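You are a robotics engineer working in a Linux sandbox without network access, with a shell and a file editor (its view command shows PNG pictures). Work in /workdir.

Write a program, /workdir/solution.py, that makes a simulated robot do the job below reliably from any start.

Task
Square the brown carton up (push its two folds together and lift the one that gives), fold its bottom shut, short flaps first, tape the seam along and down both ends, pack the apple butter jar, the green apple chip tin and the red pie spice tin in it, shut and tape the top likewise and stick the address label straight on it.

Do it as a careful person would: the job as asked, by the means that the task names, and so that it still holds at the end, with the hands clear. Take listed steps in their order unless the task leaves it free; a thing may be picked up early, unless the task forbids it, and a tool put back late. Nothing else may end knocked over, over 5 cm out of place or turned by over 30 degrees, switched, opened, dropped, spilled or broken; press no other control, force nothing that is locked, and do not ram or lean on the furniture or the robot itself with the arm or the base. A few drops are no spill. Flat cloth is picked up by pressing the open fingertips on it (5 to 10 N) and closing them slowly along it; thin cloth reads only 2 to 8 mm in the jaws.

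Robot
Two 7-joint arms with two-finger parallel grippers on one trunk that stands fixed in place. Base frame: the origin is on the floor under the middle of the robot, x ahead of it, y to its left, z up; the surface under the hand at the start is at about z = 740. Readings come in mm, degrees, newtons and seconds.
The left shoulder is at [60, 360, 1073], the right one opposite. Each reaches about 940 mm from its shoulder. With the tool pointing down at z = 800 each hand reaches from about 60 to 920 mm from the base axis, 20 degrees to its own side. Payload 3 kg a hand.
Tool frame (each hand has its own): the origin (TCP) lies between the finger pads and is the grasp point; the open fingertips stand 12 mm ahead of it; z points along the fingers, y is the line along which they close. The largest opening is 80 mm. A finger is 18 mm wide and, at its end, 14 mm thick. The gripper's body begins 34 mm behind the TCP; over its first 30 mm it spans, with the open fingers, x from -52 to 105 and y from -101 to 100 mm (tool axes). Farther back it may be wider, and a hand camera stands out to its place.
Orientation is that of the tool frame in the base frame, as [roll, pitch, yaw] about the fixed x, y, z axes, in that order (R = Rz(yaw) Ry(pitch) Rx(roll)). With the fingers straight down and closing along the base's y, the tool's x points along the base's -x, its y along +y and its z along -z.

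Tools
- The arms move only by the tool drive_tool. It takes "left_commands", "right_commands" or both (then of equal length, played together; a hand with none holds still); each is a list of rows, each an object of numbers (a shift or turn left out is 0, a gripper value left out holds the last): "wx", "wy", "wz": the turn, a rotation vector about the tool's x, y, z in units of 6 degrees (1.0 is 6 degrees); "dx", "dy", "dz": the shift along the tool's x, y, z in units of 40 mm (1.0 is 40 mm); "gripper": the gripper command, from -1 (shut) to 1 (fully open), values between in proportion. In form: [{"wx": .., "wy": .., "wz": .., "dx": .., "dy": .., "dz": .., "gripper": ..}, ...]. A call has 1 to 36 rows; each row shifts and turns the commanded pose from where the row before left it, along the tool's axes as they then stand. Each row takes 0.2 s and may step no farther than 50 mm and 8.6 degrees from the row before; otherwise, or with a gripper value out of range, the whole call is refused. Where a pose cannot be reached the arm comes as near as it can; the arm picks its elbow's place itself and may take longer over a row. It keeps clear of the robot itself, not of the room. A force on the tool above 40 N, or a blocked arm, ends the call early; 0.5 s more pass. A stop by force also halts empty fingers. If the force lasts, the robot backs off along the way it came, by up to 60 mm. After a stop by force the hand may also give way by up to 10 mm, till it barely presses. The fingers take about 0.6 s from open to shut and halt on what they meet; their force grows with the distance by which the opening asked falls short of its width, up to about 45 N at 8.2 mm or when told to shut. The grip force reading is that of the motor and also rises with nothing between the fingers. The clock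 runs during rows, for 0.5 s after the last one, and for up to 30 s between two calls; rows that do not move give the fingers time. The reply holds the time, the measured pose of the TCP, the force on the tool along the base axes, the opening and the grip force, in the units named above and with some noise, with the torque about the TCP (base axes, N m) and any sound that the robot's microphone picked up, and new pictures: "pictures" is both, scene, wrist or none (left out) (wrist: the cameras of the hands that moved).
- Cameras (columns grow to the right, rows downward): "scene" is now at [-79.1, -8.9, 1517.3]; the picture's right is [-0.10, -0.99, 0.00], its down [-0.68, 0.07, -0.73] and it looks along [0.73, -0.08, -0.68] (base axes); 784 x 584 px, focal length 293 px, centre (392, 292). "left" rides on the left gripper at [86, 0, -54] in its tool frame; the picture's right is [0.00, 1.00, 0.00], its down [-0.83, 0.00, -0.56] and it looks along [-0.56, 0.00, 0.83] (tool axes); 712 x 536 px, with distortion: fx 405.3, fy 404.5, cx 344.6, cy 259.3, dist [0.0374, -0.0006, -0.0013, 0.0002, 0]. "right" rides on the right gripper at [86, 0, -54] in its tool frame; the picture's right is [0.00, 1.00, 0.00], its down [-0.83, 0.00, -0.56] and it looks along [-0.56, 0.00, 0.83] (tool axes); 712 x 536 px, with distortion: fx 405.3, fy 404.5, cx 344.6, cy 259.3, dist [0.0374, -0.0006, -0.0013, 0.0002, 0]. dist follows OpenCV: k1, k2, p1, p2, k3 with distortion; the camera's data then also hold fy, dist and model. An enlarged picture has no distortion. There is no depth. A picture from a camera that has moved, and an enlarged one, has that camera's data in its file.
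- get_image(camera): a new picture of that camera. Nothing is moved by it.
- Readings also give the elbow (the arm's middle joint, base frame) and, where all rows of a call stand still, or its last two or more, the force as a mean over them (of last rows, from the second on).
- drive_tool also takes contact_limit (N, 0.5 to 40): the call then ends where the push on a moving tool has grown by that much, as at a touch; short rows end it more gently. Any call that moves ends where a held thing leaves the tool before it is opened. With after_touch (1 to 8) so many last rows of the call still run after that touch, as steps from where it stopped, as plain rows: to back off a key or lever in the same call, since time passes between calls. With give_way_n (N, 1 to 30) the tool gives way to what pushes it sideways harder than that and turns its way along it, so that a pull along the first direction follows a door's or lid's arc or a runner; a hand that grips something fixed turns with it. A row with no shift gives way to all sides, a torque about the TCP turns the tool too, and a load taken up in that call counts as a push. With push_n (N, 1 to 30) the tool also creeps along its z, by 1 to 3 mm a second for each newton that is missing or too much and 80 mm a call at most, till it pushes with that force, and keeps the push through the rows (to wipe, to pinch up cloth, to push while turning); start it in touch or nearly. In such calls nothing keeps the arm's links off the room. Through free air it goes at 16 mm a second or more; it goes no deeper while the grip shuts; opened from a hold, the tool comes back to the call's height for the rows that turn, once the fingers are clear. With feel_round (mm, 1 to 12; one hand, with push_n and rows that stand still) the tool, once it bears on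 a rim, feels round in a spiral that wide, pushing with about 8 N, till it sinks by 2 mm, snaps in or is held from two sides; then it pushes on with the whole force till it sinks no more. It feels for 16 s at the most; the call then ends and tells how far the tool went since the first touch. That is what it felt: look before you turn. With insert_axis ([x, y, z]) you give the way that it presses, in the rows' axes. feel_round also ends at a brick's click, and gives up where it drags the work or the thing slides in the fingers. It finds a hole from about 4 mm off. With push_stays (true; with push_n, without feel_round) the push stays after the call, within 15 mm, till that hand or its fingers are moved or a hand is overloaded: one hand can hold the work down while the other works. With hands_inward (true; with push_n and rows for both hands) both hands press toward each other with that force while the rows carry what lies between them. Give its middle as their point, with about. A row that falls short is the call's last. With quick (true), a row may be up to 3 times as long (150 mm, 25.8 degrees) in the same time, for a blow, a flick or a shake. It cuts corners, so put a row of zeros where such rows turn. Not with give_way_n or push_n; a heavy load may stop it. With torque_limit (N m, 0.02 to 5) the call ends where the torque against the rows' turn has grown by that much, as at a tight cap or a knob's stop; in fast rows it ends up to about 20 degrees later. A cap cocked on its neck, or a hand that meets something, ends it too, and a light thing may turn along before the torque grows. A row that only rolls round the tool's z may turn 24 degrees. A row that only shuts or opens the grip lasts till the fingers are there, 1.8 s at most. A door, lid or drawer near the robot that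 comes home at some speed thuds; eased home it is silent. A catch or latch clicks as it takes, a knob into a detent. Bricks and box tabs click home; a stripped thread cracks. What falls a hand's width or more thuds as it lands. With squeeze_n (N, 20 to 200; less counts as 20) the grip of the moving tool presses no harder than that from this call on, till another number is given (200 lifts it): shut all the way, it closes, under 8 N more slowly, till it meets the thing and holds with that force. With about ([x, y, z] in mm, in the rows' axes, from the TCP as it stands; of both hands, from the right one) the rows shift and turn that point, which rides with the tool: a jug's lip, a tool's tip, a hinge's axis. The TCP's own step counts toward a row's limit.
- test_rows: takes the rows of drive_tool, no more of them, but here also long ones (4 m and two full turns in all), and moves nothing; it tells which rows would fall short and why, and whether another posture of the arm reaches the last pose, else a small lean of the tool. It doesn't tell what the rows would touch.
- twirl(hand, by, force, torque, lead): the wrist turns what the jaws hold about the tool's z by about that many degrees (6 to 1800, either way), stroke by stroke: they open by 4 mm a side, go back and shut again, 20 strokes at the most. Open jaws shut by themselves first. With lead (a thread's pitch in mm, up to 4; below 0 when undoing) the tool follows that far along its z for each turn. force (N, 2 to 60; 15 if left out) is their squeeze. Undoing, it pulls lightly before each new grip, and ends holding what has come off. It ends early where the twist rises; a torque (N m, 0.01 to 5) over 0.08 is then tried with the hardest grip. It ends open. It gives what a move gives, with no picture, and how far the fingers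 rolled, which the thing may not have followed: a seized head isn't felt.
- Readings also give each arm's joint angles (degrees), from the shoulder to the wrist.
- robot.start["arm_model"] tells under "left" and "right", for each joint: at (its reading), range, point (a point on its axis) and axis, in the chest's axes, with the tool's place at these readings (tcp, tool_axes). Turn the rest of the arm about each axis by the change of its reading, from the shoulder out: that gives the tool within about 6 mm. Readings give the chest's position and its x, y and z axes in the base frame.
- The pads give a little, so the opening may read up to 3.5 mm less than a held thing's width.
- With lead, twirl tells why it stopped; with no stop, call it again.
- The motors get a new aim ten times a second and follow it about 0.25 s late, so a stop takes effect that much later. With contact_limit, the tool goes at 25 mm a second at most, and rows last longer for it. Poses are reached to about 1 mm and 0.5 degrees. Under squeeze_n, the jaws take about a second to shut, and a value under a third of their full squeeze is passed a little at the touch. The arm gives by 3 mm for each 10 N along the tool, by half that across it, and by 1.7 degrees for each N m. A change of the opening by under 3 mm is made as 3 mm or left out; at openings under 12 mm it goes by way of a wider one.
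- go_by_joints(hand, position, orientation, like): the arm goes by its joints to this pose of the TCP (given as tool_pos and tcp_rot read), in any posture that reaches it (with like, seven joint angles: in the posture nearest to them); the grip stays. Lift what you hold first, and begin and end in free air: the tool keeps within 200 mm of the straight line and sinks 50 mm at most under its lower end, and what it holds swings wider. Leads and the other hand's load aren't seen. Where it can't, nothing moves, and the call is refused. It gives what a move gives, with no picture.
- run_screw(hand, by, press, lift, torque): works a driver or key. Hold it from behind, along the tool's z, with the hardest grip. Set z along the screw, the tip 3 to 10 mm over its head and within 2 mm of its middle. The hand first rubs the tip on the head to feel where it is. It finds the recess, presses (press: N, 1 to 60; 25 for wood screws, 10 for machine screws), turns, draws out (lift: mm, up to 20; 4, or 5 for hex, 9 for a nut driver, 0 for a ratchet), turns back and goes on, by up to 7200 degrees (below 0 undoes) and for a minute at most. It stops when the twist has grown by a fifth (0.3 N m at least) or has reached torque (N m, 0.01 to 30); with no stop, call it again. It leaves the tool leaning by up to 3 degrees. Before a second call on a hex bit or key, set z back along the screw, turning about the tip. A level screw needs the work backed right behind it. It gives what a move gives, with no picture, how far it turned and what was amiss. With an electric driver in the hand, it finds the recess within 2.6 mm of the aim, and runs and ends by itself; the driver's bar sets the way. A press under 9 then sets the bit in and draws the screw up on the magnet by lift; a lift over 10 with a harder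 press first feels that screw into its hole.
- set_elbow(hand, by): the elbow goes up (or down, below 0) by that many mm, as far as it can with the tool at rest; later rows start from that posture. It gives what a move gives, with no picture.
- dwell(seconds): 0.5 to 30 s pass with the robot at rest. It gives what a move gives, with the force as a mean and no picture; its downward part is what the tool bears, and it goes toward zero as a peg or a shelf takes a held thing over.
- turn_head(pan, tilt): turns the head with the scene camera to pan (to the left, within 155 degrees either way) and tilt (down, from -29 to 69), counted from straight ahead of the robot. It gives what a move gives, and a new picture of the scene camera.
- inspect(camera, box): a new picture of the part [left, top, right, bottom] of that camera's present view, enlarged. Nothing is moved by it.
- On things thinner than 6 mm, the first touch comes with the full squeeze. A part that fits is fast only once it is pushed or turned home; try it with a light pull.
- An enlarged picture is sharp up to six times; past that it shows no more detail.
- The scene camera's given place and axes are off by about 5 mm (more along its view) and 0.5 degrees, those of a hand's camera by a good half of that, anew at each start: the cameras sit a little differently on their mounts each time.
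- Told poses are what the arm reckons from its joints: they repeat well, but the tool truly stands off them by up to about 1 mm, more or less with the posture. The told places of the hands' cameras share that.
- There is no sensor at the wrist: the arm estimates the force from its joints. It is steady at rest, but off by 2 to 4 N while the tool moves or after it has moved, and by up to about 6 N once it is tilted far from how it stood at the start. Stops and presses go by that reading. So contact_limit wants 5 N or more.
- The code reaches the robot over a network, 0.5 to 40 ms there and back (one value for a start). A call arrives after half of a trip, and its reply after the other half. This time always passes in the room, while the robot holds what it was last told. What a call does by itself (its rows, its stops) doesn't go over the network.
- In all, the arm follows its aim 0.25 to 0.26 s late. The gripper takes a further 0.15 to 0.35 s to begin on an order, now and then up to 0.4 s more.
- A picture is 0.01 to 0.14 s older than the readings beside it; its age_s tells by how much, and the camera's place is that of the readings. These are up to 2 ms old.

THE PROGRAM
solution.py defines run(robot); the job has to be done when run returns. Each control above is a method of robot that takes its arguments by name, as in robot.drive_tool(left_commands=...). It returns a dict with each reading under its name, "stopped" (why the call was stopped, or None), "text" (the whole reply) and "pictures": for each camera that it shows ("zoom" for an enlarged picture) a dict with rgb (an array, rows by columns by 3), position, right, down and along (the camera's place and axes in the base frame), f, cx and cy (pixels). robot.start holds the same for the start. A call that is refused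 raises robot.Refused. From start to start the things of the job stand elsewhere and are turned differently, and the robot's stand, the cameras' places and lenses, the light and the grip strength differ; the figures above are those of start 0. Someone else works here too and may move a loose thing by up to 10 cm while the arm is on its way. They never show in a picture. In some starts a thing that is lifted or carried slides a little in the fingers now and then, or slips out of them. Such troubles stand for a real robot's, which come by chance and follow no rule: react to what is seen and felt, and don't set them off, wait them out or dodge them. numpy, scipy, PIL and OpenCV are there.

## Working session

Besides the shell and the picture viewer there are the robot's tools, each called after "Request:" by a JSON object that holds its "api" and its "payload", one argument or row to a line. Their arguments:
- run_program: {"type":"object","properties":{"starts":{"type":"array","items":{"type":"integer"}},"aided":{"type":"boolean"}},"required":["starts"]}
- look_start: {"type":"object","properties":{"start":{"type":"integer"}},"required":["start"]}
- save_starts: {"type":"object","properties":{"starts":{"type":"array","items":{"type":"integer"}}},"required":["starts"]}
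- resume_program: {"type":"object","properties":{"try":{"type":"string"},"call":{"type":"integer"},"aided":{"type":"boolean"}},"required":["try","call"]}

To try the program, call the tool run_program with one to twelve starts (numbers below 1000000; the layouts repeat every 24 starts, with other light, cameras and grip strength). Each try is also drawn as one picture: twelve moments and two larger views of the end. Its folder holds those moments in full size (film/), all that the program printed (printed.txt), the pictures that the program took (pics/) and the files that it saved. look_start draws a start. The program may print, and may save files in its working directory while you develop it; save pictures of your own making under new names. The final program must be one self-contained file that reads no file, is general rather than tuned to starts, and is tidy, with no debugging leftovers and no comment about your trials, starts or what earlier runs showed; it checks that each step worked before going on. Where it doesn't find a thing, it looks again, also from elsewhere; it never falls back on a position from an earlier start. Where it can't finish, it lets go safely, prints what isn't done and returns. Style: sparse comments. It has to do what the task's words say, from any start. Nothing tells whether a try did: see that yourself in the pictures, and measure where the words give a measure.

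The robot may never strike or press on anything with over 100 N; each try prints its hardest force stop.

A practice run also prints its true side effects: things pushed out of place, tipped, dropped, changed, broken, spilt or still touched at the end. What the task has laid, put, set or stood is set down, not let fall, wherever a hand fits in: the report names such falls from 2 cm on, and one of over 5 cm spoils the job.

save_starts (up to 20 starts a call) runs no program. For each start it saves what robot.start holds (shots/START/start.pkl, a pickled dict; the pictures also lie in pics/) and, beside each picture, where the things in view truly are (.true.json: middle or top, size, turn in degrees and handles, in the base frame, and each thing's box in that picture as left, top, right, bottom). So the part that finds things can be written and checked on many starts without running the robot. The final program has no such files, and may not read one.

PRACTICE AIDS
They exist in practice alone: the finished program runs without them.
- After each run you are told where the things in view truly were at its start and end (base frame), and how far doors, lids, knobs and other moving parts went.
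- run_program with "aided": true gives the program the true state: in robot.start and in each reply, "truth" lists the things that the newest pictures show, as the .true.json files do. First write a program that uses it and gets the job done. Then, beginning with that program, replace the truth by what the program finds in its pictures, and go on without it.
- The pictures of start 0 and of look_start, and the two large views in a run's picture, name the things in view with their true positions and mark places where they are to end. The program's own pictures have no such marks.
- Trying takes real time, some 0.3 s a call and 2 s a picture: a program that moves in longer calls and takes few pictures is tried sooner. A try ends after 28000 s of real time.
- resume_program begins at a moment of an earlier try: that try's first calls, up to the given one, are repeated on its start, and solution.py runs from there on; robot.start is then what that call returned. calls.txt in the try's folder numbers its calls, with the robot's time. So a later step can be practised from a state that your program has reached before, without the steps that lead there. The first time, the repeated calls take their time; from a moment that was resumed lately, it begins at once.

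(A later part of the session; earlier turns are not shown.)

```bash
cd /workdir && cat src/d_arms.py src/e_sight.py src/f_job.py
```

```text
# ---------------------------------------------------------------- the arms

SHOULDER = {'left': V(60, 360, 1073), 'right': V(60, -360, 1073)}
LOWEST = V(-164, -99, -164, 6, -164, -33, -209)
HIGHEST = V(164, 99, 164, 174, 164, 179, 119)
HOME = {'left': pose((450, 450, 1050), down(180)), 'right': pose((450, -450, 1050), down(180))}
HOME_JOINTS = {'left': V(13, -25, 0, 147, 0, 58, 13), 'right': V(-13, -25, 0, 147, 0, 58, -13)}
GIVE = 0.45  # mm that the arm yields for each newton
TIP = 12  # from the TCP to the fingertips


def postures(hand, T):
    """The elbow-up joint angles that reach T, and how far each set stays from its limits."""
    def dot(a, b):
        return (a * b).sum(-1, keepdims=True)

    def angle(a, b, axis):
        return np.arctan2(dot(np.cross(a, b), axis), dot(a, b))

    q7 = np.radians(np.arange(LOWEST[6], HIGHEST[6], 3))[:, None]
    x, y, z = T[:3, :3].T
    offset = np.sin(q7) * y - np.cos(q7) * x
    wrist = T[:3, 3] - 210.4 * z - 88 * offset
    back = SHOULDER[hand] - wrist
    span, upper, fore = np.sqrt(dot(back, back)), math.hypot(316, 82.5), math.hypot(384, 82.5)
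    found = []
    with np.errstate(invalid='ignore'):
        q4 = (2 * math.pi - math.atan2(316, 82.5) - math.atan2(384, 82.5)
              - np.arccos((upper ** 2 + fore ** 2 - span ** 2) / (2 * upper * fore)))
        off_line = np.arccos((fore ** 2 + span ** 2 - upper ** 2) / (2 * fore * span)) + math.atan2(82.5, 384)
        spread = np.arccos(-np.cos(off_line) * span / np.hypot(dot(back, z), dot(back, offset)))
        for side in (1, -1):
            q6 = (np.arctan2(dot(back, offset), dot(back, z)) + side * spread + math.pi / 2) % math.tau - math.pi / 2
            forearm = np.cos(q6) * z + np.sin(q6) * offset
            inward = unit(back - dot(back, forearm) * forearm)
            upper_arm, elbow_axis = np.cos(q4) * forearm - np.sin(q4) * inward, np.cross(forearm, inward)
            lean = np.where(upper_arm[:, :1] < 0, -1, 1)
            q1 = np.arctan2(lean * upper_arm[:, 1:2], lean * upper_arm[:, :1])
            q3 = angle(np.hstack([-np.sin(q1), np.cos(q1), 0 * q1]), elbow_axis, upper_arm)
            q5 = angle(elbow_axis, np.cross(offset, z), forearm)
            found.append(np.degrees(np.hstack([q1, lean * np.arccos(upper_arm[:, 2:]), q3, q4, q5, q6, q7])))
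    q = np.vstack(found)
    q = q[np.isfinite(q).all(1)]
    q = q[(abs(q[:, 1]) < 92) & (abs(q[:, 2]) < 110)]
    return q, np.minimum(np.minimum(q - LOWEST, HIGHEST - q).min(1), q[:, 3] - 30)


def leeway(hand, *poses):
    """Degrees to the nearest joint limit at the worst of the poses, in postures like the usual one."""
    def best(q, margin):
        return margin[(abs(q[:, 2]) < 45) & (abs(q[:, 4]) < 100)].max(initial=-1)
    return min(best(*postures(hand, T)) for T in poses)


class Arms:
    def __init__(self, robot):
        self.robot, self.last = robot, robot.start
        self.aimed = {hand: self.pose(hand) for hand in HANDS}

    def pose(self, hand):
        turn = Rotation.from_euler('xyz', self.last[hand + '_tcp_rot'], degrees=True)
        return pose(self.last[hand + '_tool_pos'], turn.as_matrix())

    def force(self, hand):
        return V(*self.last[hand + '_force'])

    def opening(self, hand):
        return self.last[hand + '_opening']

    def joints(self, hand):
        return V(*self.last[hand + '_joint angles'])

    def call(self, name, **arguments):
        try:
            self.last = getattr(self.robot, name)(**arguments)
        except self.robot.Refused as refusal:
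            raise Trouble(f'the robot refused a move ({refusal})') from None
        return self.last

    def sync(self, *hands):
        for hand in hands or HANDS:
            self.aimed[hand] = self.pose(hand)

    def rows(self, ways, step, turn):
        """Rows of equal number that take each hand through its poses."""
        rows, now = {hand: [] for hand in ways}, dict(self.aimed)
        for leg in range(max(map(len, ways.values()))):
            goal = {hand: way[leg] if leg < len(way) else now[hand] for hand, way in ways.items()}
            gaps = [gap(now[hand], goal[hand]) for hand in ways]
            n = max(1, math.ceil(max(max(mm / step, degrees / turn) for mm, degrees in gaps) - 1e-6))
            for hand in ways:
                path = [between(now[hand], goal[hand], k / n) for k in range(n + 1)]
                for A, B in zip(path, path[1:]):
                    D = inverse(A) @ B
                    values = [*D[:3, 3] / 40, *Rotation.from_matrix(D[:3, :3]).as_rotvec(degrees=True) / 6]
                    rows[hand].append(dict(zip(('dx', 'dy', 'dz', 'wx', 'wy', 'wz'), map(float, values))))
            now.update(goal)
        return rows, now

    def move(self, left=None, right=None, step=40, turn=8, jaws=None, wait=0, **options):
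        """Takes one or both hands through poses, at most step mm and turn degrees in a row.

        Returns whether a contact_limit ended the move; any other stop is trouble.
        """
        jaws = jaws or {}
        ways = {hand: [] for hand in jaws}
        for hand, way in zip(HANDS, (left, right)):
            if way is not None:
                ways[hand] = [way] if isinstance(way, np.ndarray) else list(way)
        rows, goal = self.rows(ways, step, turn)
        for hand in ways:
            rows[hand] += [{'dx': 0.0} for _ in range(max(wait, 0 if rows[hand] else 1))]
            if hand in jaws:
                rows[hand][0]['gripper'] = float(np.clip(jaws[hand] / 40 - 1, -1, 1))
        for first in range(0, len(rows[hand]), 36):
            reply = self.call('drive_tool', **{h + '_commands': rows[h][first:first + 36] for h in ways}, **options)
            short = 'out of reach' in reply['text']
            if reply['stopped'] or short:
                self.sync(*ways)
                if short or 'contact_limit' not in options:
                    raise Trouble(reply['stopped'] or 'a pose was out of reach')
                return True
        for hand in ways:
            along = goal[hand][:3, 2]
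            crept = (self.pose(hand) - goal[hand])[:3, 3] @ along + GIVE * options.get('push_n', 0)
            self.aimed[hand] = shifted(goal[hand], crept * along) if 'push_n' in options else goal[hand]
        return False

    def go(self, hand, way, jaws=None, **options):
        return self.move(**{hand: way}, jaws=None if jaws is None else {hand: jaws}, **options)

    def grip(self, hand, opening, wait=2):
        self.move(jaws={hand: opening}, wait=wait)
        return self.opening(hand)

    def swing(self, hand, T, like):
        """Goes through free air to T, into the posture nearest to those joint angles."""
        orientation = Rotation.from_matrix(T[:3, :3]).as_euler('xyz', degrees=True)
        reply = self.call('go_by_joints', hand=hand, position=T[:3, 3].tolist(), orientation=orientation.tolist(),
                          like=[float(q) for q in like])
        self.sync(hand)
        if reply['stopped']:
            raise Trouble(reply['stopped'])

    def home(self, *hands):
        """Rises clear of the work and goes to the side, where the head camera sees past the arm."""
        hands = [hand for hand in hands or HANDS if max(gap(self.pose(hand), HOME[hand])) > 4]
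        ways = {}
        for hand in hands:
            T = self.aimed[hand]
            if apart(T[:3, 3], HOME[hand][:3, 3]) > 20 and T[2, 3] < 1010:
                ways[hand] = [pose(level(T[:3, 3], 1020), T[:3, :3])]
        plain = [hand for hand in hands if abs(self.joints(hand)[4]) < 75]
        for hand in plain:
            ways[hand] = ways.get(hand, []) + [HOME[hand]]
        if ways:
            self.move(**ways, wait=1)
        for hand in hands:
            if hand not in plain or abs(self.joints(hand) - HOME_JOINTS[hand]).max() > 30:
                self.swing(hand, HOME[hand], HOME_JOINTS[hand])
            self.sync(hand)

    def let_go(self):
        """Sets down whatever a hand holds, opens both and takes them clear, as far as they will go."""
        self.sync()
        for hand in HANDS:
            with contextlib.suppress(Trouble):
                T = self.aimed[hand]
                if self.last[hand + '_grasp_force'] > 12 and self.opening(hand) > 1.2:
                    self.go(hand, pose(level(T[:3, 3], TABLE + 35), T[:3, :3]), step=5, contact_limit=6)
                    self.grip(hand, self.opening(hand) + 20)
                if apart(T[:3, 3], HOME[hand][:3, 3]) > 20:
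                    self.go(hand, shifted(self.aimed[hand], 30 * Z), step=10)
        for hand in HANDS:
            with contextlib.suppress(Trouble):
                self.home(hand)


# ---------------------------------------------------------------- looking

def camera_over(point, height, back, azimuth=180):
    """A hand pose whose camera is that far above the table and looks at the point from that azimuth."""
    return pose(level(point, TABLE + height - 54) + (back - 86) * heading(azimuth), down(azimuth))


class Eyes:
    def __init__(self, arms):
        self.arms = arms
        self.lenses = {'scene': Lens(6, 0.6), 'left': Lens(3, 0.35), 'right': Lens(3, 0.35)}
        self.wide = self.table = None

    def look(self, camera):
        return View(self.arms.robot.get_image(camera=camera)['pictures'][camera], self.lenses[camera])

    def zoom(self, points):
        """An enlarged picture from the head that takes in these points."""
        uv = self.wide.project(points)
        size = self.wide.size
        half = size * np.clip((np.ptp(uv, axis=0) / size).max(), 1 / 6, 1) / 2
        middle = np.clip((uv.min(0) + uv.max(0)) / 2, half, size - half)
        reply = self.arms.robot.inspect(camera='scene', box=[*(middle - half).tolist(), *(middle + half).tolist()])
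        return View(reply['pictures']['zoom'], self.lenses['scene'])

    def zoom_at(self, point, radius, height=0):
        return self.zoom(level(point) + block((-radius, radius), (-radius, radius), (0, height)))

    def zoom_across(self, right, left):
        return self.zoom(block((self.table.front - 20, self.table.front + 560), (right, left), (TABLE,)))

    def look_over(self, hand, point, height, back, azimuth=180):
        self.arms.go(hand, camera_over(point, height, back, azimuth), jaws=80, wait=2)
        return self.look(hand)

    def survey(self):
        """Finds the table and the flat carton, and uses the carton to true up all three cameras."""
        for pan, tilt in ((0, 45), (0, 52), (8, 40)):
            reply = self.arms.call('turn_head', pan=pan, tilt=tilt)
            self.wide = View(reply['pictures']['scene'], self.lenses['scene'])
            self.table = find_table(self.wide)
            place = find_flat_carton(self.wide, self.table)
            if place is not None:
                break
        else:
            raise Trouble('the flat carton is not to be seen')
        views = [self.zoom_at(place, 210)]
        around = Plan((self.table.front + 10, place[0] + 200), (place[1] - 350, place[1] + 350), TABLE, 8).points
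        for hand, side in (('left', 105), ('right', 255)):
            views += [self.look_over(hand, place, 360, 200, azimuth) for azimuth in (180, side)]
            views[-2].learn_grey(around.reshape(-1, 3))
            self.arms.home(hand)
        lenses = list(self.lenses.values())
        place, share = fit(flat_carton, place, views, 'card', (28, 14, 6, 3, 2, 2), lenses)
        if share < 0.7:
            for lens in lenses:
                lens.error = np.zeros(6)
            raise Trouble('the cameras do not agree on where the carton lies')
        self.table = find_table(self.wide)
        return place

    def search(self, name, finder, hand):
        """Looks for a thing with the head, and then from above with that hand."""
        table, side = self.table, 1 if hand == 'left' else -1
        self.arms.home()
        halves = [(-150, table.left), (table.left - 1300, 0)][::side]
        for half in halves:
            place = finder(self.zoom_across(*half), table)
            if place is not None:
                return place
        for y in (500, 250, 0):
            place = finder(self.look_over(hand, (min(table.front + 230, 760), side * y), 380, 230), table)
            if place is not None:
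                self.arms.home(hand)
                return place
        raise Trouble(f'the {name} is not to be seen')


# ---------------------------------------------------------------- the job's state

Site = namedtuple('Site', 'work flat shelf')


class Job:
    def __init__(self, robot):
        self.arms = Arms(robot)
        self.eyes = Eyes(self.arms)
        self.goods = {}  # those that stand on the table
        self.packed = {}
        self.fold_heights = itertools.cycle((9, 10.5, 8))
        self.box = self.gun = self.gun_home = self.label = self.site = self.lifted = None
        self.bottom_up, self.flaps = True, OPEN

    def rim(self):
        """The height of the upper long flaps' hinges."""
        return TABLE + 2 * LONG_HINGE + (FLAP if self.bottom_up else CARD / 2) + 0.5

    def on_box(self, along, across, z):
        return level(self.box, z) + along * heading(self.box[2]) + across * heading(self.box[2] + 90)

    def attempt(self, step, tries=3):
        """Repeats a step, which looks afresh each time, until it works."""
        for tries_left in reversed(range(tries)):
            try:
                return step(self)
            except Trouble as trouble:
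                if not tries_left:
                    raise
                print(f'Trying again: {trouble}')
                self.arms.let_go()

    def locate_good(self, good):
        others = [(self.gun, 170)]
        self.goods[good] = self.eyes.search(good.name, lambda view, table: find_good(view, table, good, others), 'left')

    def locate_flat_carton(self):
        self.arms.home()
        place = find_flat_carton(self.eyes.zoom_at(self.box, 230), self.eyes.table)
        self.box = self.eyes.search('flat carton', find_flat_carton, 'left') if place is None else place

    def locate_box(self, name, shape, guesses=((),), doubt=(), above=0):
        """Fits the carton's place near where it should be, and any further parameters from their guesses."""
        self.arms.home()
        options = dict(doubt=V(30, 30, 15, *doubt))
        for radius, shifts in ((150, (0,)), (250, (-70, 0, 70))):
            views = [self.eyes.zoom_at(self.box, radius, 260)]
            starts = [V(*self.box + shift, *guess) for shift in block(shifts, shifts, (0,)) for guess in guesses]
            found = best_fit(shape, starts, views[0], 'card', 0.7, reaches=(30, 20, 10, 5, 3, 2), **options)
            if found is not None:
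                break
        else:
            raise Trouble(f'the carton is not seen {name}')
        if above:
            views.append(self.eyes.look_over('left', found, above, 170, found[2] + 180))
            found, _ = fit(shape, found, views, 'card', (5, 3, 2), **options)
            self.arms.home('left')
        self.box = found[:3]
        return found[3:], views


def look_round(job):
    """Finds everything and picks the places to work at."""
    eyes = job.eyes
    job.arms.home()
    job.box = eyes.survey()
    job.gun = job.gun_home = eyes.search('tape gun', find_gun, 'right')
    job.label = eyes.search('address label', find_label, 'right')
    for good in GOODS:
        job.locate_good(good)
    feeder_side = feeder_outline(job.label)[:, 1].max()
    table = eyes.table
    free_to = table.front + 380 if table.leaflet is None else table.leaflet[:, 0].min()
    x = max(table.front + 90, min(610, free_to - 225))
    flat = V(x, max(40, feeder_side + 305), -90)
    # This turn of the seam leaves the taping arm the most room in its joints.
    work = V(x, max(10, feeder_side + 130), np.interp(x, (550, 610, 640), (8, 1, -3)))
    job.site = Site(work, flat, max(flat[1] + 335, job.box[1] + 250))


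# ---------------------------------------------------------------- the jar and the tins

HAND_POINTS = np.vstack([block((-9, 9), (-54, -40, 40, 54), (TIP,)), block((-9, 9), (-66, 66), (-9,)),
                         block((-28, 28), range(-102, 103, 17), (-37,)), block((-52,), (-20, 20), (-45,)),
                         block((50, 68, 86), (-13, 13), (-37,)), block((105,), (-13, 13), (-52,))])
FIRM, SHALLOW = 18, 2  # how far under a good's top the TCP holds it


def clasp(place, z, azimuth, tilt):
    """A hand pose with the camera toward the azimuth; a positive tilt raises the camera."""
    side = heading(azimuth)
    return pose(level(place, z), aim(sin(tilt) * side - cos(tilt) * Z, side))


def best_clasp(good, goods, tilts, depth):
    """The left hand's grasp that keeps clearest of the other goods and of its joints' limits, or None."""
    options = []
    for tilt in tilts:
        for azimuth in range(75, 256, 15):
            T = clasp(goods[good], TABLE + good.height - depth, azimuth, tilt)
            points = carry(T, HAND_POINTS)
            room = min([apart(p, place) - other.radius for other, place in goods.items() if other != good
                        for p in points[points[:, 2] < TABLE + other.height + 8]], default=50)
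            margin = leeway('left', T, shifted(T, 110 * Z)) if room > 7 else -1
            if margin > 5:
                options.append((min(room, 25) + min(margin, 25) - 0.3 * abs(tilt) - 0.04 * abs(azimuth - 180), tilt, T))
    return max(options, key=lambda option: option[0])[1:] if options else None


def packable(good, goods):
    return best_clasp(good, goods, [good.tilt], SHALLOW) is not None


def holds(arms, good):
    return abs(arms.opening('left') + 1.5 - 2 * good.lid_radius) < 6


def take_good(job, good, T):
    arms, top = job.arms, TABLE + good.height
    arms.go('left', [shifted(T, 130 * Z), pose(level(T[:3, 3], top + 50), T[:3, :3])], jaws=80)
    arms.go('left', pose(level(T[:3, 3], top + 26), T[:3, :3]), step=15, wait=2)
    place = best_fit(lambda p: lid(good, p), [T[:2, 3]], job.eyes.look('left'), good.colour, 0.4, reaches=(10, 5, 3))
    if place is None or apart(place, T[:3, 3]) > 10:
        raise Trouble(f'the {good.name} is not where it was')
    T = pose(level(place, T[2, 3]), T[:3, :3])
    if arms.go('left', T, step=10, wait=1, contact_limit=9):
        raise Trouble(f'the fingers struck the {good.name}')
    arms.grip('left', 0)
    if not holds(arms, good):
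        raise Trouble(f'the fingers missed the {good.name}')
    return T


def shelf_place(job, good):
    """A free place beside the working area from which this good, and those already there, can be packed."""
    table, shelf = job.eyes.table, job.site.shelf
    near = max(table.front + 50, 480)
    spots = block(np.arange(near, 810, 20), np.arange(shelf, table.left - 45, 20), (0,))[:, :2]
    for spot in sorted(spots, key=lambda p: p[0] + 0.7 * p[1]):
        goods = {**job.goods, good: spot}
        if all(apart(spot, place) > 95 for other, place in goods.items() if other != good):
            if all(packable(other, goods) for other in goods if other == good or shelved(job, other)):
                return spot
    raise Trouble(f'there is no room to put the {good.name} aside')


def shelved(job, good):
    return job.goods[good][1] > job.site.shelf - 8 and packable(good, job.goods)


def put_one_aside(job):
    arms = job.arms
    for good in GOODS:
        job.locate_good(good)
    for good in sorted(GOODS, key=lambda g: -g.tilt):
        grasp = None if shelved(job, good) else best_clasp(good, job.goods, (0, -15, -25, -35, -42), FIRM)
        if grasp is not None:
            break
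    else:
        if all(shelved(job, good) for good in GOODS):
            return
        raise Trouble('the goods stand so that the hand cannot take them')
    tilt, T = grasp
    spot = shelf_place(job, good)
    release = best_clasp(good, {**job.goods, good: spot}, [tilt], FIRM)
    if release is None:
        raise Trouble(f'the {good.name} cannot be set down aside')
    T, U = take_good(job, good, T), release[1]
    arms.go('left', [shifted(T, 92 * Z), shifted(U, 92 * Z), shifted(U, 22 * Z)], step=28)
    if not holds(arms, good):
        raise Trouble(f'the {good.name} slipped out of the fingers')
    arms.go('left', U, step=5, wait=1, contact_limit=7)
    arms.grip('left', 80)
    arms.go('left', shifted(U, 110 * Z), step=25)
    job.goods[good] = spot


def make_room(job):
    for _ in range(6):
        if all(shelved(job, good) for good in GOODS):
            return
        job.attempt(put_one_aside)
    raise Trouble('the goods are still in the way')
```

```bash
cd /workdir && cat src/g_square.py src/h_close.py src/i_tape.py
```

```text
# ---------------------------------------------------------------- squaring the carton up

def slide_carton(job):
    """Draws the flat carton, with two fingertips on it, to where both hands get at its folds."""
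    arms, goal = job.arms, job.site.flat
    for _ in range(5):
        job.locate_flat_carton()
        turn = np.clip(wrap(goal[2] - job.box[2]), -110, 110)
        if apart(job.box, goal) < 12 and abs(turn) < 5:
            return
        T = pose(level(job.box, TABLE + 25), down(180 - turn / 2))
        arms.go('left', [shifted(T, 120 * Z), shifted(T, 12 * Z)], jaws=80)
        arms.go('left', shifted(T, -3 * Z), step=4)
        arms.go('left', [], wait=4, push_n=12)
        arms.sync('left')
        T = arms.aimed['left']
        way = [T] * 3 + [pose(V(T[0, 3], goal[1], T[2, 3]), T[:3, :3]), pose(level(goal, T[2, 3]), down(180 + turn / 2))]
        arms.go('left', way, step=12, turn=4, push_n=12)
        arms.sync('left')
        arms.go('left', shifted(arms.aimed['left'], 120 * Z), wait=2)
        arms.sync('left')
        job.box = V(*goal[:2], job.box[2] + turn)
    raise Trouble('the flat carton does not follow the fingers')


class Folds:
    """Hand poses at the lying carton: u runs along the wall on the table, from its middle to the right."""
    LEFT_TIP, OPENING = V(-9, 0, TIP), 36

    def __init__(self, arms, place, corner):
        self.arms, self.right = arms, heading(place[2])
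        self.ahead = np.cross(Z, self.right)
        self.origin = level(place) - 70 * cos(corner) * self.right

    def left_at(self, u, z, lean=0):
        R = aim(rot(self.ahead, -lean) @ -Z, -self.right)
        return pose(self.origin + u * self.right + z * Z - R @ self.LEFT_TIP, R)

    def right_tip(self, finger):
        return V(0, finger * self.OPENING / 2, TIP)

    def right_at(self, u, z, lean=20, finger=-1):
        R = aim(rot(self.ahead, lean) @ -Z, -self.ahead)
        return pose(self.origin + u * self.right + z * Z - R @ self.right_tip(finger), R)

    def where(self, hand, tip):
        p = carry(self.arms.pose(hand), tip) - self.origin
        return p @ self.right, p[2]

    def squeeze(self):
        return (self.arms.force('right') - self.arms.force('left')) @ self.right / 2


def open_carton(job, height):
    """Pushes the folds together, the right one at that height, and lifts it; the right hand stays on it."""
    arms = job.arms
    folds = Folds(arms, job.box, 2)

    def beside(inward):
        return folds.left_at(inward - 114, 1.5), folds.right_at(254 - inward, height)

    def tips():
        return folds.where('left', folds.LEFT_TIP)[0], folds.where('right', folds.right_tip(-1))[0]

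    def follow(legs, **options):
        """Each leg: the corner's angle, the fingers' preload, the left end's rise and the left hand's lean."""
        lefts = [folds.left_at(left + 140 * (1 - cos(corner)) - 4 * sin(corner) + 200 * (1 - cos(rise)) + preload,
                               1.5 + 200 * sin(rise), lean) for corner, preload, rise, lean in legs]
        rights = [folds.right_at(right - preload, 140 * sin(corner) + 1) for corner, preload, _, _ in legs]
        arms.move(lefts, rights, **options)

    arms.move(folds.left_at(-114, 130), folds.right_at(254, 130), jaws={'left': 45, 'right': folds.OPENING})
    arms.move(folds.left_at(-114, 35), folds.right_at(254, 40), step=30)
    if arms.move(*beside(0), step=8, wait=2, contact_limit=12):
        raise Trouble('a finger struck the flat carton')
    idle, inward = folds.squeeze(), 12
    while True:
        arms.move(*beside(inward), step=3, wait=2)
        if folds.squeeze() - idle > 29:
            break
        inward += min(8, (32 - folds.squeeze() + idle) * 0.42)
        if inward > 42:
            arms.move(*beside(0), step=5)
            raise Trouble('the folds do not push back')
    left, right = tips()
    give = (inward - 114 - left + right - 254 + inward) / 2
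    follow([(6, give, 0, 0), (10, give, 0, 0), (14, give * 0.8, 0, 0), (20, give * 0.45, 0, 0)], step=5, wait=1)
    if right - left - np.ptp(tips()) < 4.2:
        arms.move(*[[near, far] for near, far in zip(beside(14), beside(0))], step=5)
        raise Trouble('the fold does not give')
    follow([(30, 4, 0, 0), (40, 2, 0, 0), (48, 1, 0, 0), (54, 1, 2, 14), (62, 1, 4, 27), (72, 0, 7, 38),
            (80, 0, 7, 40), (88, 0, 7, 40)], step=7, turn=4)
    T = arms.aimed['right']
    arms.go('right', [T] * 4 + [shifted(T, -15 * folds.right)], step=4, push_n=17, push_stays=True)
    T = arms.aimed['left']
    arms.go('left', [shifted(T, -15 * folds.right), shifted(T, 20 * Z - 45 * folds.right)], step=8)
    arms.go('left', [shifted(T, 130 * Z - 110 * folds.right), HOME['left']])
    return folds


def overbend(job, folds, seconds):
    """Leans the walls well past upright and holds them there, since card springs back."""
    arms, tip = job.arms, folds.right_tip(1)
    arms.go('right', shifted(arms.aimed['right'], -25 * folds.right), step=5, push_n=14)
    foot = folds.where('right', tip)[0] - 140 * cos(104)

    def on_corner(corner, dz, lean=4):
        return folds.right_at(foot + 140 * cos(corner), 140 * sin(corner) + dz, lean, 1)

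    arms.go('right', [on_corner(110, 5, 14), on_corner(117, 4, 8), on_corner(125, 4), on_corner(133, 4)], step=7)
    arms.go('right', [], wait=8, push_n=9, push_stays=True)
    arms.call('dwell', seconds=seconds)
    u, z = folds.where('right', tip)
    foot, dz = u - 140 * cos(135), z - 140 * sin(135)
    arms.go('right', [on_corner(corner, dz - 2) for corner in (128, 120, 112, 105, 97, 90)] + [on_corner(90, dz + 12)], step=7)
    arms.go('right', [on_corner(90, dz + 90), HOME['right']], wait=2)
    arms.sync()
    job.box = V(*(folds.origin + (foot - 100) * folds.right)[:2], job.box[2])


def locate_lying(job):
    (corner,), _ = job.locate_box('opened up', lambda p: lying_carton(p[:3], p[3]), [(90,)], (20,))
    return corner


def square_up(job):
    slide_carton(job)
    overbend(job, open_carton(job, next(job.fold_heights)), 28)
    corner = locate_lying(job)
    if abs(corner - 90) > 8:
        raise Trouble(f'the carton stands at {corner:.0f} degrees, not square')


def hang_by_flap(job, hinge, way):
    """Pinches a level flap whose hinge lies along `way` from the hand, lifts the carton and lets it hang."""
    arms = job.arms
    R = aim(cos(20) * way - sin(20) * Z, np.cross(Z, way))
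    T = pose(hinge - 47 * R[:, 2], R)
    arms.go('left', [shifted(T, 70 * Z - 70 * R[:, 2]), shifted(T, -55 * R[:, 2])], jaws=78)
    arms.go('left', T, step=15)
    if not 1 < arms.grip('left', 0, wait=3) < 7:
        raise Trouble('the fingers missed the flap')
    return T


def stand_bottom_up(job):
    arms, work = job.arms, job.site.work
    corner = locate_lying(job)
    right = heading(job.box[2])
    ahead = np.cross(Z, right)
    T = hang_by_flap(job, level(job.box, TABLE + 145) + 70 * cos(corner) * right - LONG_HINGE * ahead, ahead)
    hanging = pose(level(job.box, TABLE + 290), down(90))
    U = pose(level(work, TABLE + 223) + HALF_WIDTH * heading(work[2] + 90), down(work[2] + 180))
    arms.go('left', [shifted(T, 50 * Z), between(shifted(T, 130 * Z), hanging, 0.5), hanging, shifted(U, 45 * Z)], step=25, turn=6)
    arms.go('left', U, step=8, wait=2)
    arms.grip('left', 30)
    arms.go('left', shifted(U, 60 * Z), step=15)
    job.box = work.copy()
    locate_standing(job, OPEN)


# ---------------------------------------------------------------- folding the flaps

def locate_standing(job, *guesses, close=False):
    """Finds the standing carton and the angles of its upper flaps, which are like one of the guesses."""
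    def shape(p):
        return standing_carton(p[:3], p[3:7], p[7], job.bottom_up)

    above = job.rim() - TABLE + 290 if close else 0
    found, views = job.locate_box('standing', shape, [(*flaps, 90) for flaps in guesses], (6, 6, 6, 6, 4), above)
    job.flaps = found[:4]
    if close:
        job.flaps[NEAR] = near_flap_angle(job, views[1], found[4])
    return views


def near_flap_angle(job, view, corner):
    """This flap is no part of the outline, so it is found by the sharp line of its free edge."""
    sharp = np.hypot(*np.gradient(np.log(view.rgb[..., 0] + 20)))

    def sharpness(angle):
        flap = standing_carton(job.box, OPEN + angle, corner, job.bottom_up)[3 * NEAR + 1]
        edges = flap[[1, 3], None] + np.linspace(0.3, 0.7, 30)[:, None] * (flap[5] - flap[1])
        return np.median(sample(sharp, view.project(edges)), axis=1).max()

    return max(range(-12, 80, 2), key=sharpness)


def touching(R, point, normal):
    """The pose with axes R whose fingertips touch, at point, a face with that outward normal."""
    return pose(point - R @ V(9 * np.clip(-5 * R[:, 0] @ normal, -1, 1), 0, TIP), R)


def preload(angle):
    return np.interp(angle, (0, 30), (3, 1))


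def fold_short(hand, job, start):
    """Shut fingertips follow a short flap's edge past level: the left hand the near one, the right the far one."""
    arms, sign = job.arms, 1 if hand == 'left' else -1
    inward, side = sign * heading(job.box[2]), sign * heading(job.box[2] + 90)
    hinge = job.on_box(-sign * HALF_LENGTH, sign * 27, job.rim() - 4)
    most = 108 if job.bottom_up else 104

    def edge(angle, dz):
        lean = 0 if hand == 'left' else np.interp(angle, (20, 65), (20, 0))
        R = aim(-cos(lean) * Z - sin(lean) * side, side)
        tip = hinge + (70 * sin(angle) - 4) * inward + (70 * cos(angle) + 1.75 * sin(angle) + dz) * Z + 9 * side
        return pose(tip - R @ V(9, 0, TIP), R)

    start = start if start > 8 else 0
    arms.go(hand, [edge(start, 70), edge(start, 14)], jaws=0, step=30)
    arms.go(hand, edge(start, -preload(start)), step=7, wait=1)
    arms.go(hand, [edge(a, -preload(a)) for a in np.linspace(start + 5, start + 30, 6)], step=6)
    arms.go(hand, [edge(a, -1) for a in np.linspace(start + 40, most, 8)], step=10, wait=3)
    arms.go(hand, [edge(a, 2) for a in np.linspace(most, 50, 5)] + [edge(50, 15)], step=14)
    arms.go(hand, [edge(50, 110), HOME[hand]])


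def long_edge(job, hand, angle, dz):
    """Shut fingertips on the edge of the long flap on that hand's side."""
    inward = heading(job.box[2] + (-90 if hand == 'left' else 90))
    tilt = np.interp(angle, (0, 50), (28, 42))
    R = aim(sin(tilt) * inward - cos(tilt) * Z, -inward)
    along, outer = sin(angle) * inward + cos(angle) * Z, sin(angle) * Z - cos(angle) * inward
    edge = level(job.box, job.rim()) - HALF_WIDTH * inward + 70 * along + (1.75 + 9 * max(0, sin(angle + tilt - 90))) * outer
    return pose(edge + dz * Z - TIP * R[:, 2], R)


def long_arc(job, hand, first, last, steps):
    return [long_edge(job, hand, a, -preload(a)) for a in np.linspace(first, last, steps)]


def leave_long(job, hand):
    arms = job.arms
    arms.go(hand, [long_edge(job, hand, a, 3) for a in np.linspace(90, 35, 5)] + [long_edge(job, hand, 35, 40)], step=14)
    arms.go(hand, [long_edge(job, hand, 20, 100), HOME[hand]])


def fold_right_long(job, start):
    """The left hand keeps both short flaps down until the long one is over them."""
    arms, left, start = job.arms, heading(job.box[2] + 90), start - 3.5

    def hold(dz):
        return pose(job.on_box(0, 33, job.rim() - 4 + TIP + dz), down(job.box[2] + 90))

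    over = long_edge(job, 'right', start, 20)
    arms.move([hold(150), hold(55)], [shifted(over, 70 * Z - 60 * left), over], jaws={'left': 80, 'right': 0}, step=30)
    arms.go('left', hold(1), step=8, wait=1)
    arms.go('right', long_arc(job, 'right', start, start, 1), step=7, wait=2)
    arms.go('right', long_arc(job, 'right', start + 5, 35, 8), step=7)
    arms.go('left', [hold(30), shifted(hold(90), 4 * left), shifted(hold(170), 60 * left), HOME['left']], step=30)
    arms.go('right', long_arc(job, 'right', 45, 91, 6), step=9, wait=3)
    leave_long(job, 'right')


def fold_left_long(job, start):
    arms, start = job.arms, start - 3.5
    arms.go('left', [long_edge(job, 'left', start, 80), long_edge(job, 'left', start, 14)], jaws=0, step=30)
    arms.go('left', long_arc(job, 'left', start, start, 1), step=7, wait=1)
    arms.go('left', long_arc(job, 'left', start + 5, 30, 7) + long_arc(job, 'left', 40, 91, 6), step=9, wait=3)
    leave_long(job, 'left')


def fold_flaps(job):
    """The short flaps first. Each one springs back to about its rest angle until tape holds it."""
    order = ((NEAR, partial(fold_short, 'left'), 57), (FAR, partial(fold_short, 'right'), 57),
             (RIGHT, fold_right_long, 41), (LEFT, fold_left_long, 41))
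    locate_standing(job, job.flaps, close=True)
    for k, (flap, fold, rest) in enumerate(order):
        if any(job.flaps[later] > angle - 16 for later, _, angle in order[k:]):
            continue
        before = job.flaps.copy()
        fold(job, before[flap])
        job.flaps[flap] = rest
        locate_standing(job, job.flaps, before, close=True)
        if job.flaps[flap] <= rest - 16:
            raise Trouble('a flap has not stayed folded')


# ---------------------------------------------------------------- taping

# The hand in the gun's frame. So tilted, the camera's housing backs the handle against the roll's weight.
GUN_GRIP = pose((-40, -18.4, 4), aim(V(sin(17), 0, -cos(17)), -X))
GUN_SLIDING_GRIP = pose((-45, -18.4, 13), aim(-Z, -X))
ROLLER, ROLLER_RADIUS = V(141.5, -51.9, -1), 12


def locate_gun(job):
    job.gun = job.eyes.search('tape gun', find_gun, 'right')
    T = gun_frame(job.gun) @ GUN_GRIP
    job.arms.go('right', shifted(T, 110 * Z - 25 * heading(job.gun[2])), jaws=50, wait=2)
    place = best_fit(gun_red_parts, [job.gun], job.eyes.look('right'), 'red', 0.6, reaches=(10, 5, 3, 2))
    if place is None:
        raise Trouble('the tape gun is not where it was')
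    job.gun = place


def holds_gun(arms):
    return 16 < arms.opening('right') < 28


def grip_gun(job, grip):
    arms, T = job.arms, gun_frame(job.gun) @ grip
    arms.go('right', shifted(T, 42 * Z), jaws=50, step=25)
    if arms.go('right', T, step=10, wait=1, contact_limit=12):
        raise Trouble('the fingers struck the tape gun')
    arms.grip('right', 0)
    if not holds_gun(arms):
        raise Trouble('the fingers missed the tape gun')
    return T


def slide_gun(job, to):
    arms, T = job.arms, grip_gun(job, GUN_SLIDING_GRIP)
    U = gun_frame(to) @ GUN_SLIDING_GRIP
    arms.go('right', [shifted(T, 1.5 * Z), shifted(U, 1.5 * Z), U], step=12, wait=1)
    arms.grip('right', 50, wait=1)
    arms.go('right', shifted(U, 45 * Z), step=20)
    job.gun = to


def room_for_gun(job):
    """The nearest place for the gun where the hand that holds it keeps clear of the label feeder."""
    outline = cv2.convexHull(np.vstack([feeder_outline(job.label), *label_sheet(job.label)])[:, :2].astype(np.float32))
    for shift in range(0, 90, 5):
        place = job.gun - shift * heading(job.gun[2] + 90)
        points = carry(gun_frame(place) @ GUN_GRIP, HAND_POINTS)
        if all(cv2.pointPolygonTest(outline, tuple(p[:2]), True) < -14 for p in points[points[:, 2] < LABEL_Z + 30]):
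            break
    return place


def take_gun(job):
    locate_gun(job)
    place = room_for_gun(job)
    if apart(place, job.gun) > 7:
        slide_gun(job, place)
        locate_gun(job)
    T = grip_gun(job, GUN_GRIP)
    job.arms.go('right', shifted(T, 120 * Z), step=15, wait=2)
    if not holds_gun(job.arms):
        raise Trouble('the tape gun slipped out of the fingers')


def put_gun_down(job):
    arms, T = job.arms, gun_frame(job.gun) @ GUN_GRIP
    arms.go('right', [shifted(T, 280 * Z), shifted(T, 25 * Z)], step=30, turn=6)
    arms.go('right', shifted(T, 0.5 * Z), step=5, wait=2, contact_limit=9)
    arms.grip('right', 50, wait=1)
    arms.go('right', shifted(T, 100 * Z), step=25)


def return_gun(job):
    locate_gun(job)
    if apart(job.gun, job.gun_home) > 15:
        slide_gun(job, job.gun_home)
    job.arms.home()


def roller_at(job, along, z, lean):
    """The hand's pose for the gun with its roller there on the seam, its handle leaning away from the robot."""
    ahead = heading(job.box[2])
    nose, roll_side = -cos(lean) * Z - sin(lean) * ahead, cos(lean) * ahead - sin(lean) * Z
    R = np.column_stack([nose, roll_side, np.cross(nose, roll_side)])
    return pose(job.on_box(along, 0, z) - R @ ROLLER, R) @ GUN_GRIP


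def hold_flaps(job):
    def hold(dz):
        return pose(job.on_box(-75, 0, job.rim() + 2 + TIP + dz), down(job.box[2] + 180))

    arms = job.arms
    arms.go('left', [hold(110), hold(60)], jaws=70, step=30, wait=1)
    idle = arms.force('left')[2]
    arms.go('left', hold(-7), step=8, wait=2)
    if arms.force('left')[2] - idle < 6:
        raise Trouble('the fingers have not come down on the flaps')


def hold_from_the_side(job):
    """Once tape holds the far half of the seam, the left hand makes way for the gun."""
    arms, top = job.arms, job.rim() + 1.75
    ahead, left = heading(job.box[2]), heading(job.box[2] + 90)

    def side(dz):
        return touching(aim(-left - Z, left), job.on_box(10, 48, top + dz), Z)

    T = arms.aimed['left']
    arms.go('left', shifted(T, 25 * Z), step=8)
    arms.go('left', [shifted(T, 40 * Z + 60 * left - 20 * ahead), shifted(T, 60 * Z + 160 * left - 20 * ahead),
                     shifted(side(60), 110 * left), side(25)], jaws=60)
    arms.go('left', side(-10), step=8, wait=2)


def run_tape(job):
    """Up the far wall, along the seam and down the near wall, where a tilt of the gun cuts the tape.

    The roller is felt onto each face and lifted round the corners, on which it would jam.
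    """
    arms, top, ahead = job.arms, job.rim() + 1.75, heading(job.box[2])
    wall = HALF_LENGTH + CARD / 2 + ROLLER_RADIUS

    def at(along, dz, lean):
        return roller_at(job, along, top + dz, lean)

    def bear(way, normal, push, give):
        """How far into the face the roller has to be aimed to push so hard; give is in mm for a newton."""
        idle, depth = arms.force('right') @ normal, push * give * 0.7
        for _ in range(4):
            arms.go('right', way(depth), step=4, wait=2)
            missing = push - (arms.force('right') @ normal - idle)
            if abs(missing) < 1.5:
                break
            depth += missing * give
        if missing > 3.5:
            raise Trouble('the roller does not bear on the carton')
        return depth

    def roll(*way):
        if arms.go('right', way, step=5, wait=1, contact_limit=11):
            raise Trouble('the tape gun caught on the carton')

    arms.go('right', [shifted(arms.aimed['right'], 200 * Z), at(145, 50, 5)], step=30, turn=6)
    arms.go('right', at(wall + 16, -48, 5), step=20, wait=2)
    far = wall - bear(lambda d: at(wall - d, -48, 5), ahead, 6.5, 1.1)
    roll(at(far, -4, 5), at(far + 2, 20, 5))
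    arms.go('right', at(94, 20, 15), step=6, turn=4, wait=2)
    high = ROLLER_RADIUS - bear(lambda d: at(94, ROLLER_RADIUS - d, 15), Z, 8, 0.5)
    roll(at(20, high, 15))
    hold_from_the_side(job)
    roll(at(-98, high, 15))
    arms.go('right', [at(-108, high + 6, 5), at(-wall - 4, high, -30), at(-wall - 7, -9, -62)], step=12, turn=5, wait=2)
    near = bear(lambda d: at(d - wall, -9, -62), -ahead, 6.5, 0.75) - wall
    roll(at(near, -76, -62))
    # The gun's side plate would strike the carton's edge before the blade cuts, so it comes up a little.
    for depth, lean in ((60, -42), (57, -38), (54, -35), (48, -31)):
        arms.go('right', at(near - 3, -depth, lean), turn=3, wait=1)
        if 'snap' in arms.last['text']:
            break
    arms.go('right', at(-135, -depth, lean), step=15)


def leave_seam(job):
    """The gun comes off the carton before the hand that steadies it."""
    arms, top = job.arms, job.rim() + 1.75
    roller = carry(arms.aimed['right'] @ inverse(GUN_GRIP), ROLLER)
    arms.go('right', shifted(arms.aimed['right'], max(0, top + 45 - roller[2]) * Z), step=15)
    T = arms.aimed['left']
    arms.go('left', [shifted(T, 30 * Z), shifted(T, 80 * Z + 80 * heading(job.box[2] + 90)), HOME['left']], step=30)
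    if roller[1] > job.box[1] - 100:
        arms.go('right', roller_at(job, -60, top + 90, 5), step=30, turn=6)


def taped(job, view, stations, least):
    """Whether at nearly all the stations (along, z) the carton's middle differs in colour from its sides."""
    def colours(across):
        points = np.array([[job.on_box(along, b, z) for b in across] for along, z in stations])
        return np.log(np.median(sample(view.rgb, view.project(points)), axis=1) + 10)

    sides = (colours(range(-55, -36, 2)) + colours(range(37, 56, 2))) / 2
    return (np.linalg.norm(colours(range(-12, 13, 2)) - sides, axis=1) > least).mean() > 0.9


def check_tape(job):
    view, = locate_standing(job, SHUT, SPRUNG)
    top, wall = job.rim() + 1.75, HALF_LENGTH + CARD / 2
    if job.flaps[[LEFT, RIGHT]].min() < 70 or not taped(job, view, [(a, top) for a in range(-90, 91, 6)], 0.09):
        raise Trouble('the tape does not run along the whole seam')
    near = taped(job, view, [(-wall, top - depth) for depth in range(12, 36, 2)], 0.4)
    aside = pose(job.on_box(40, 120, top + 120), down(job.box[2] + 100))
    job.arms.go('left', aside, jaws=80)
    view = job.eyes.look_over('left', job.on_box(wall, 0, 0), top - TABLE + 110, 75, job.box[2] + 15)
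    job.arms.go('left', aside)
    if not (near and taped(job, view, [(wall, top - depth) for depth in range(12, 36, 2)], 0.4)):
        raise Trouble('the tape does not reach down both ends')


def tape_seam(job):
    locate_standing(job, SPRUNG, SHUT, close=True)
    job.attempt(take_gun)
    try:
        hold_flaps(job)
        run_tape(job)
    finally:
        leave_seam(job)
        if holds_gun(job.arms):
            put_gun_down(job)
    check_tape(job)
```

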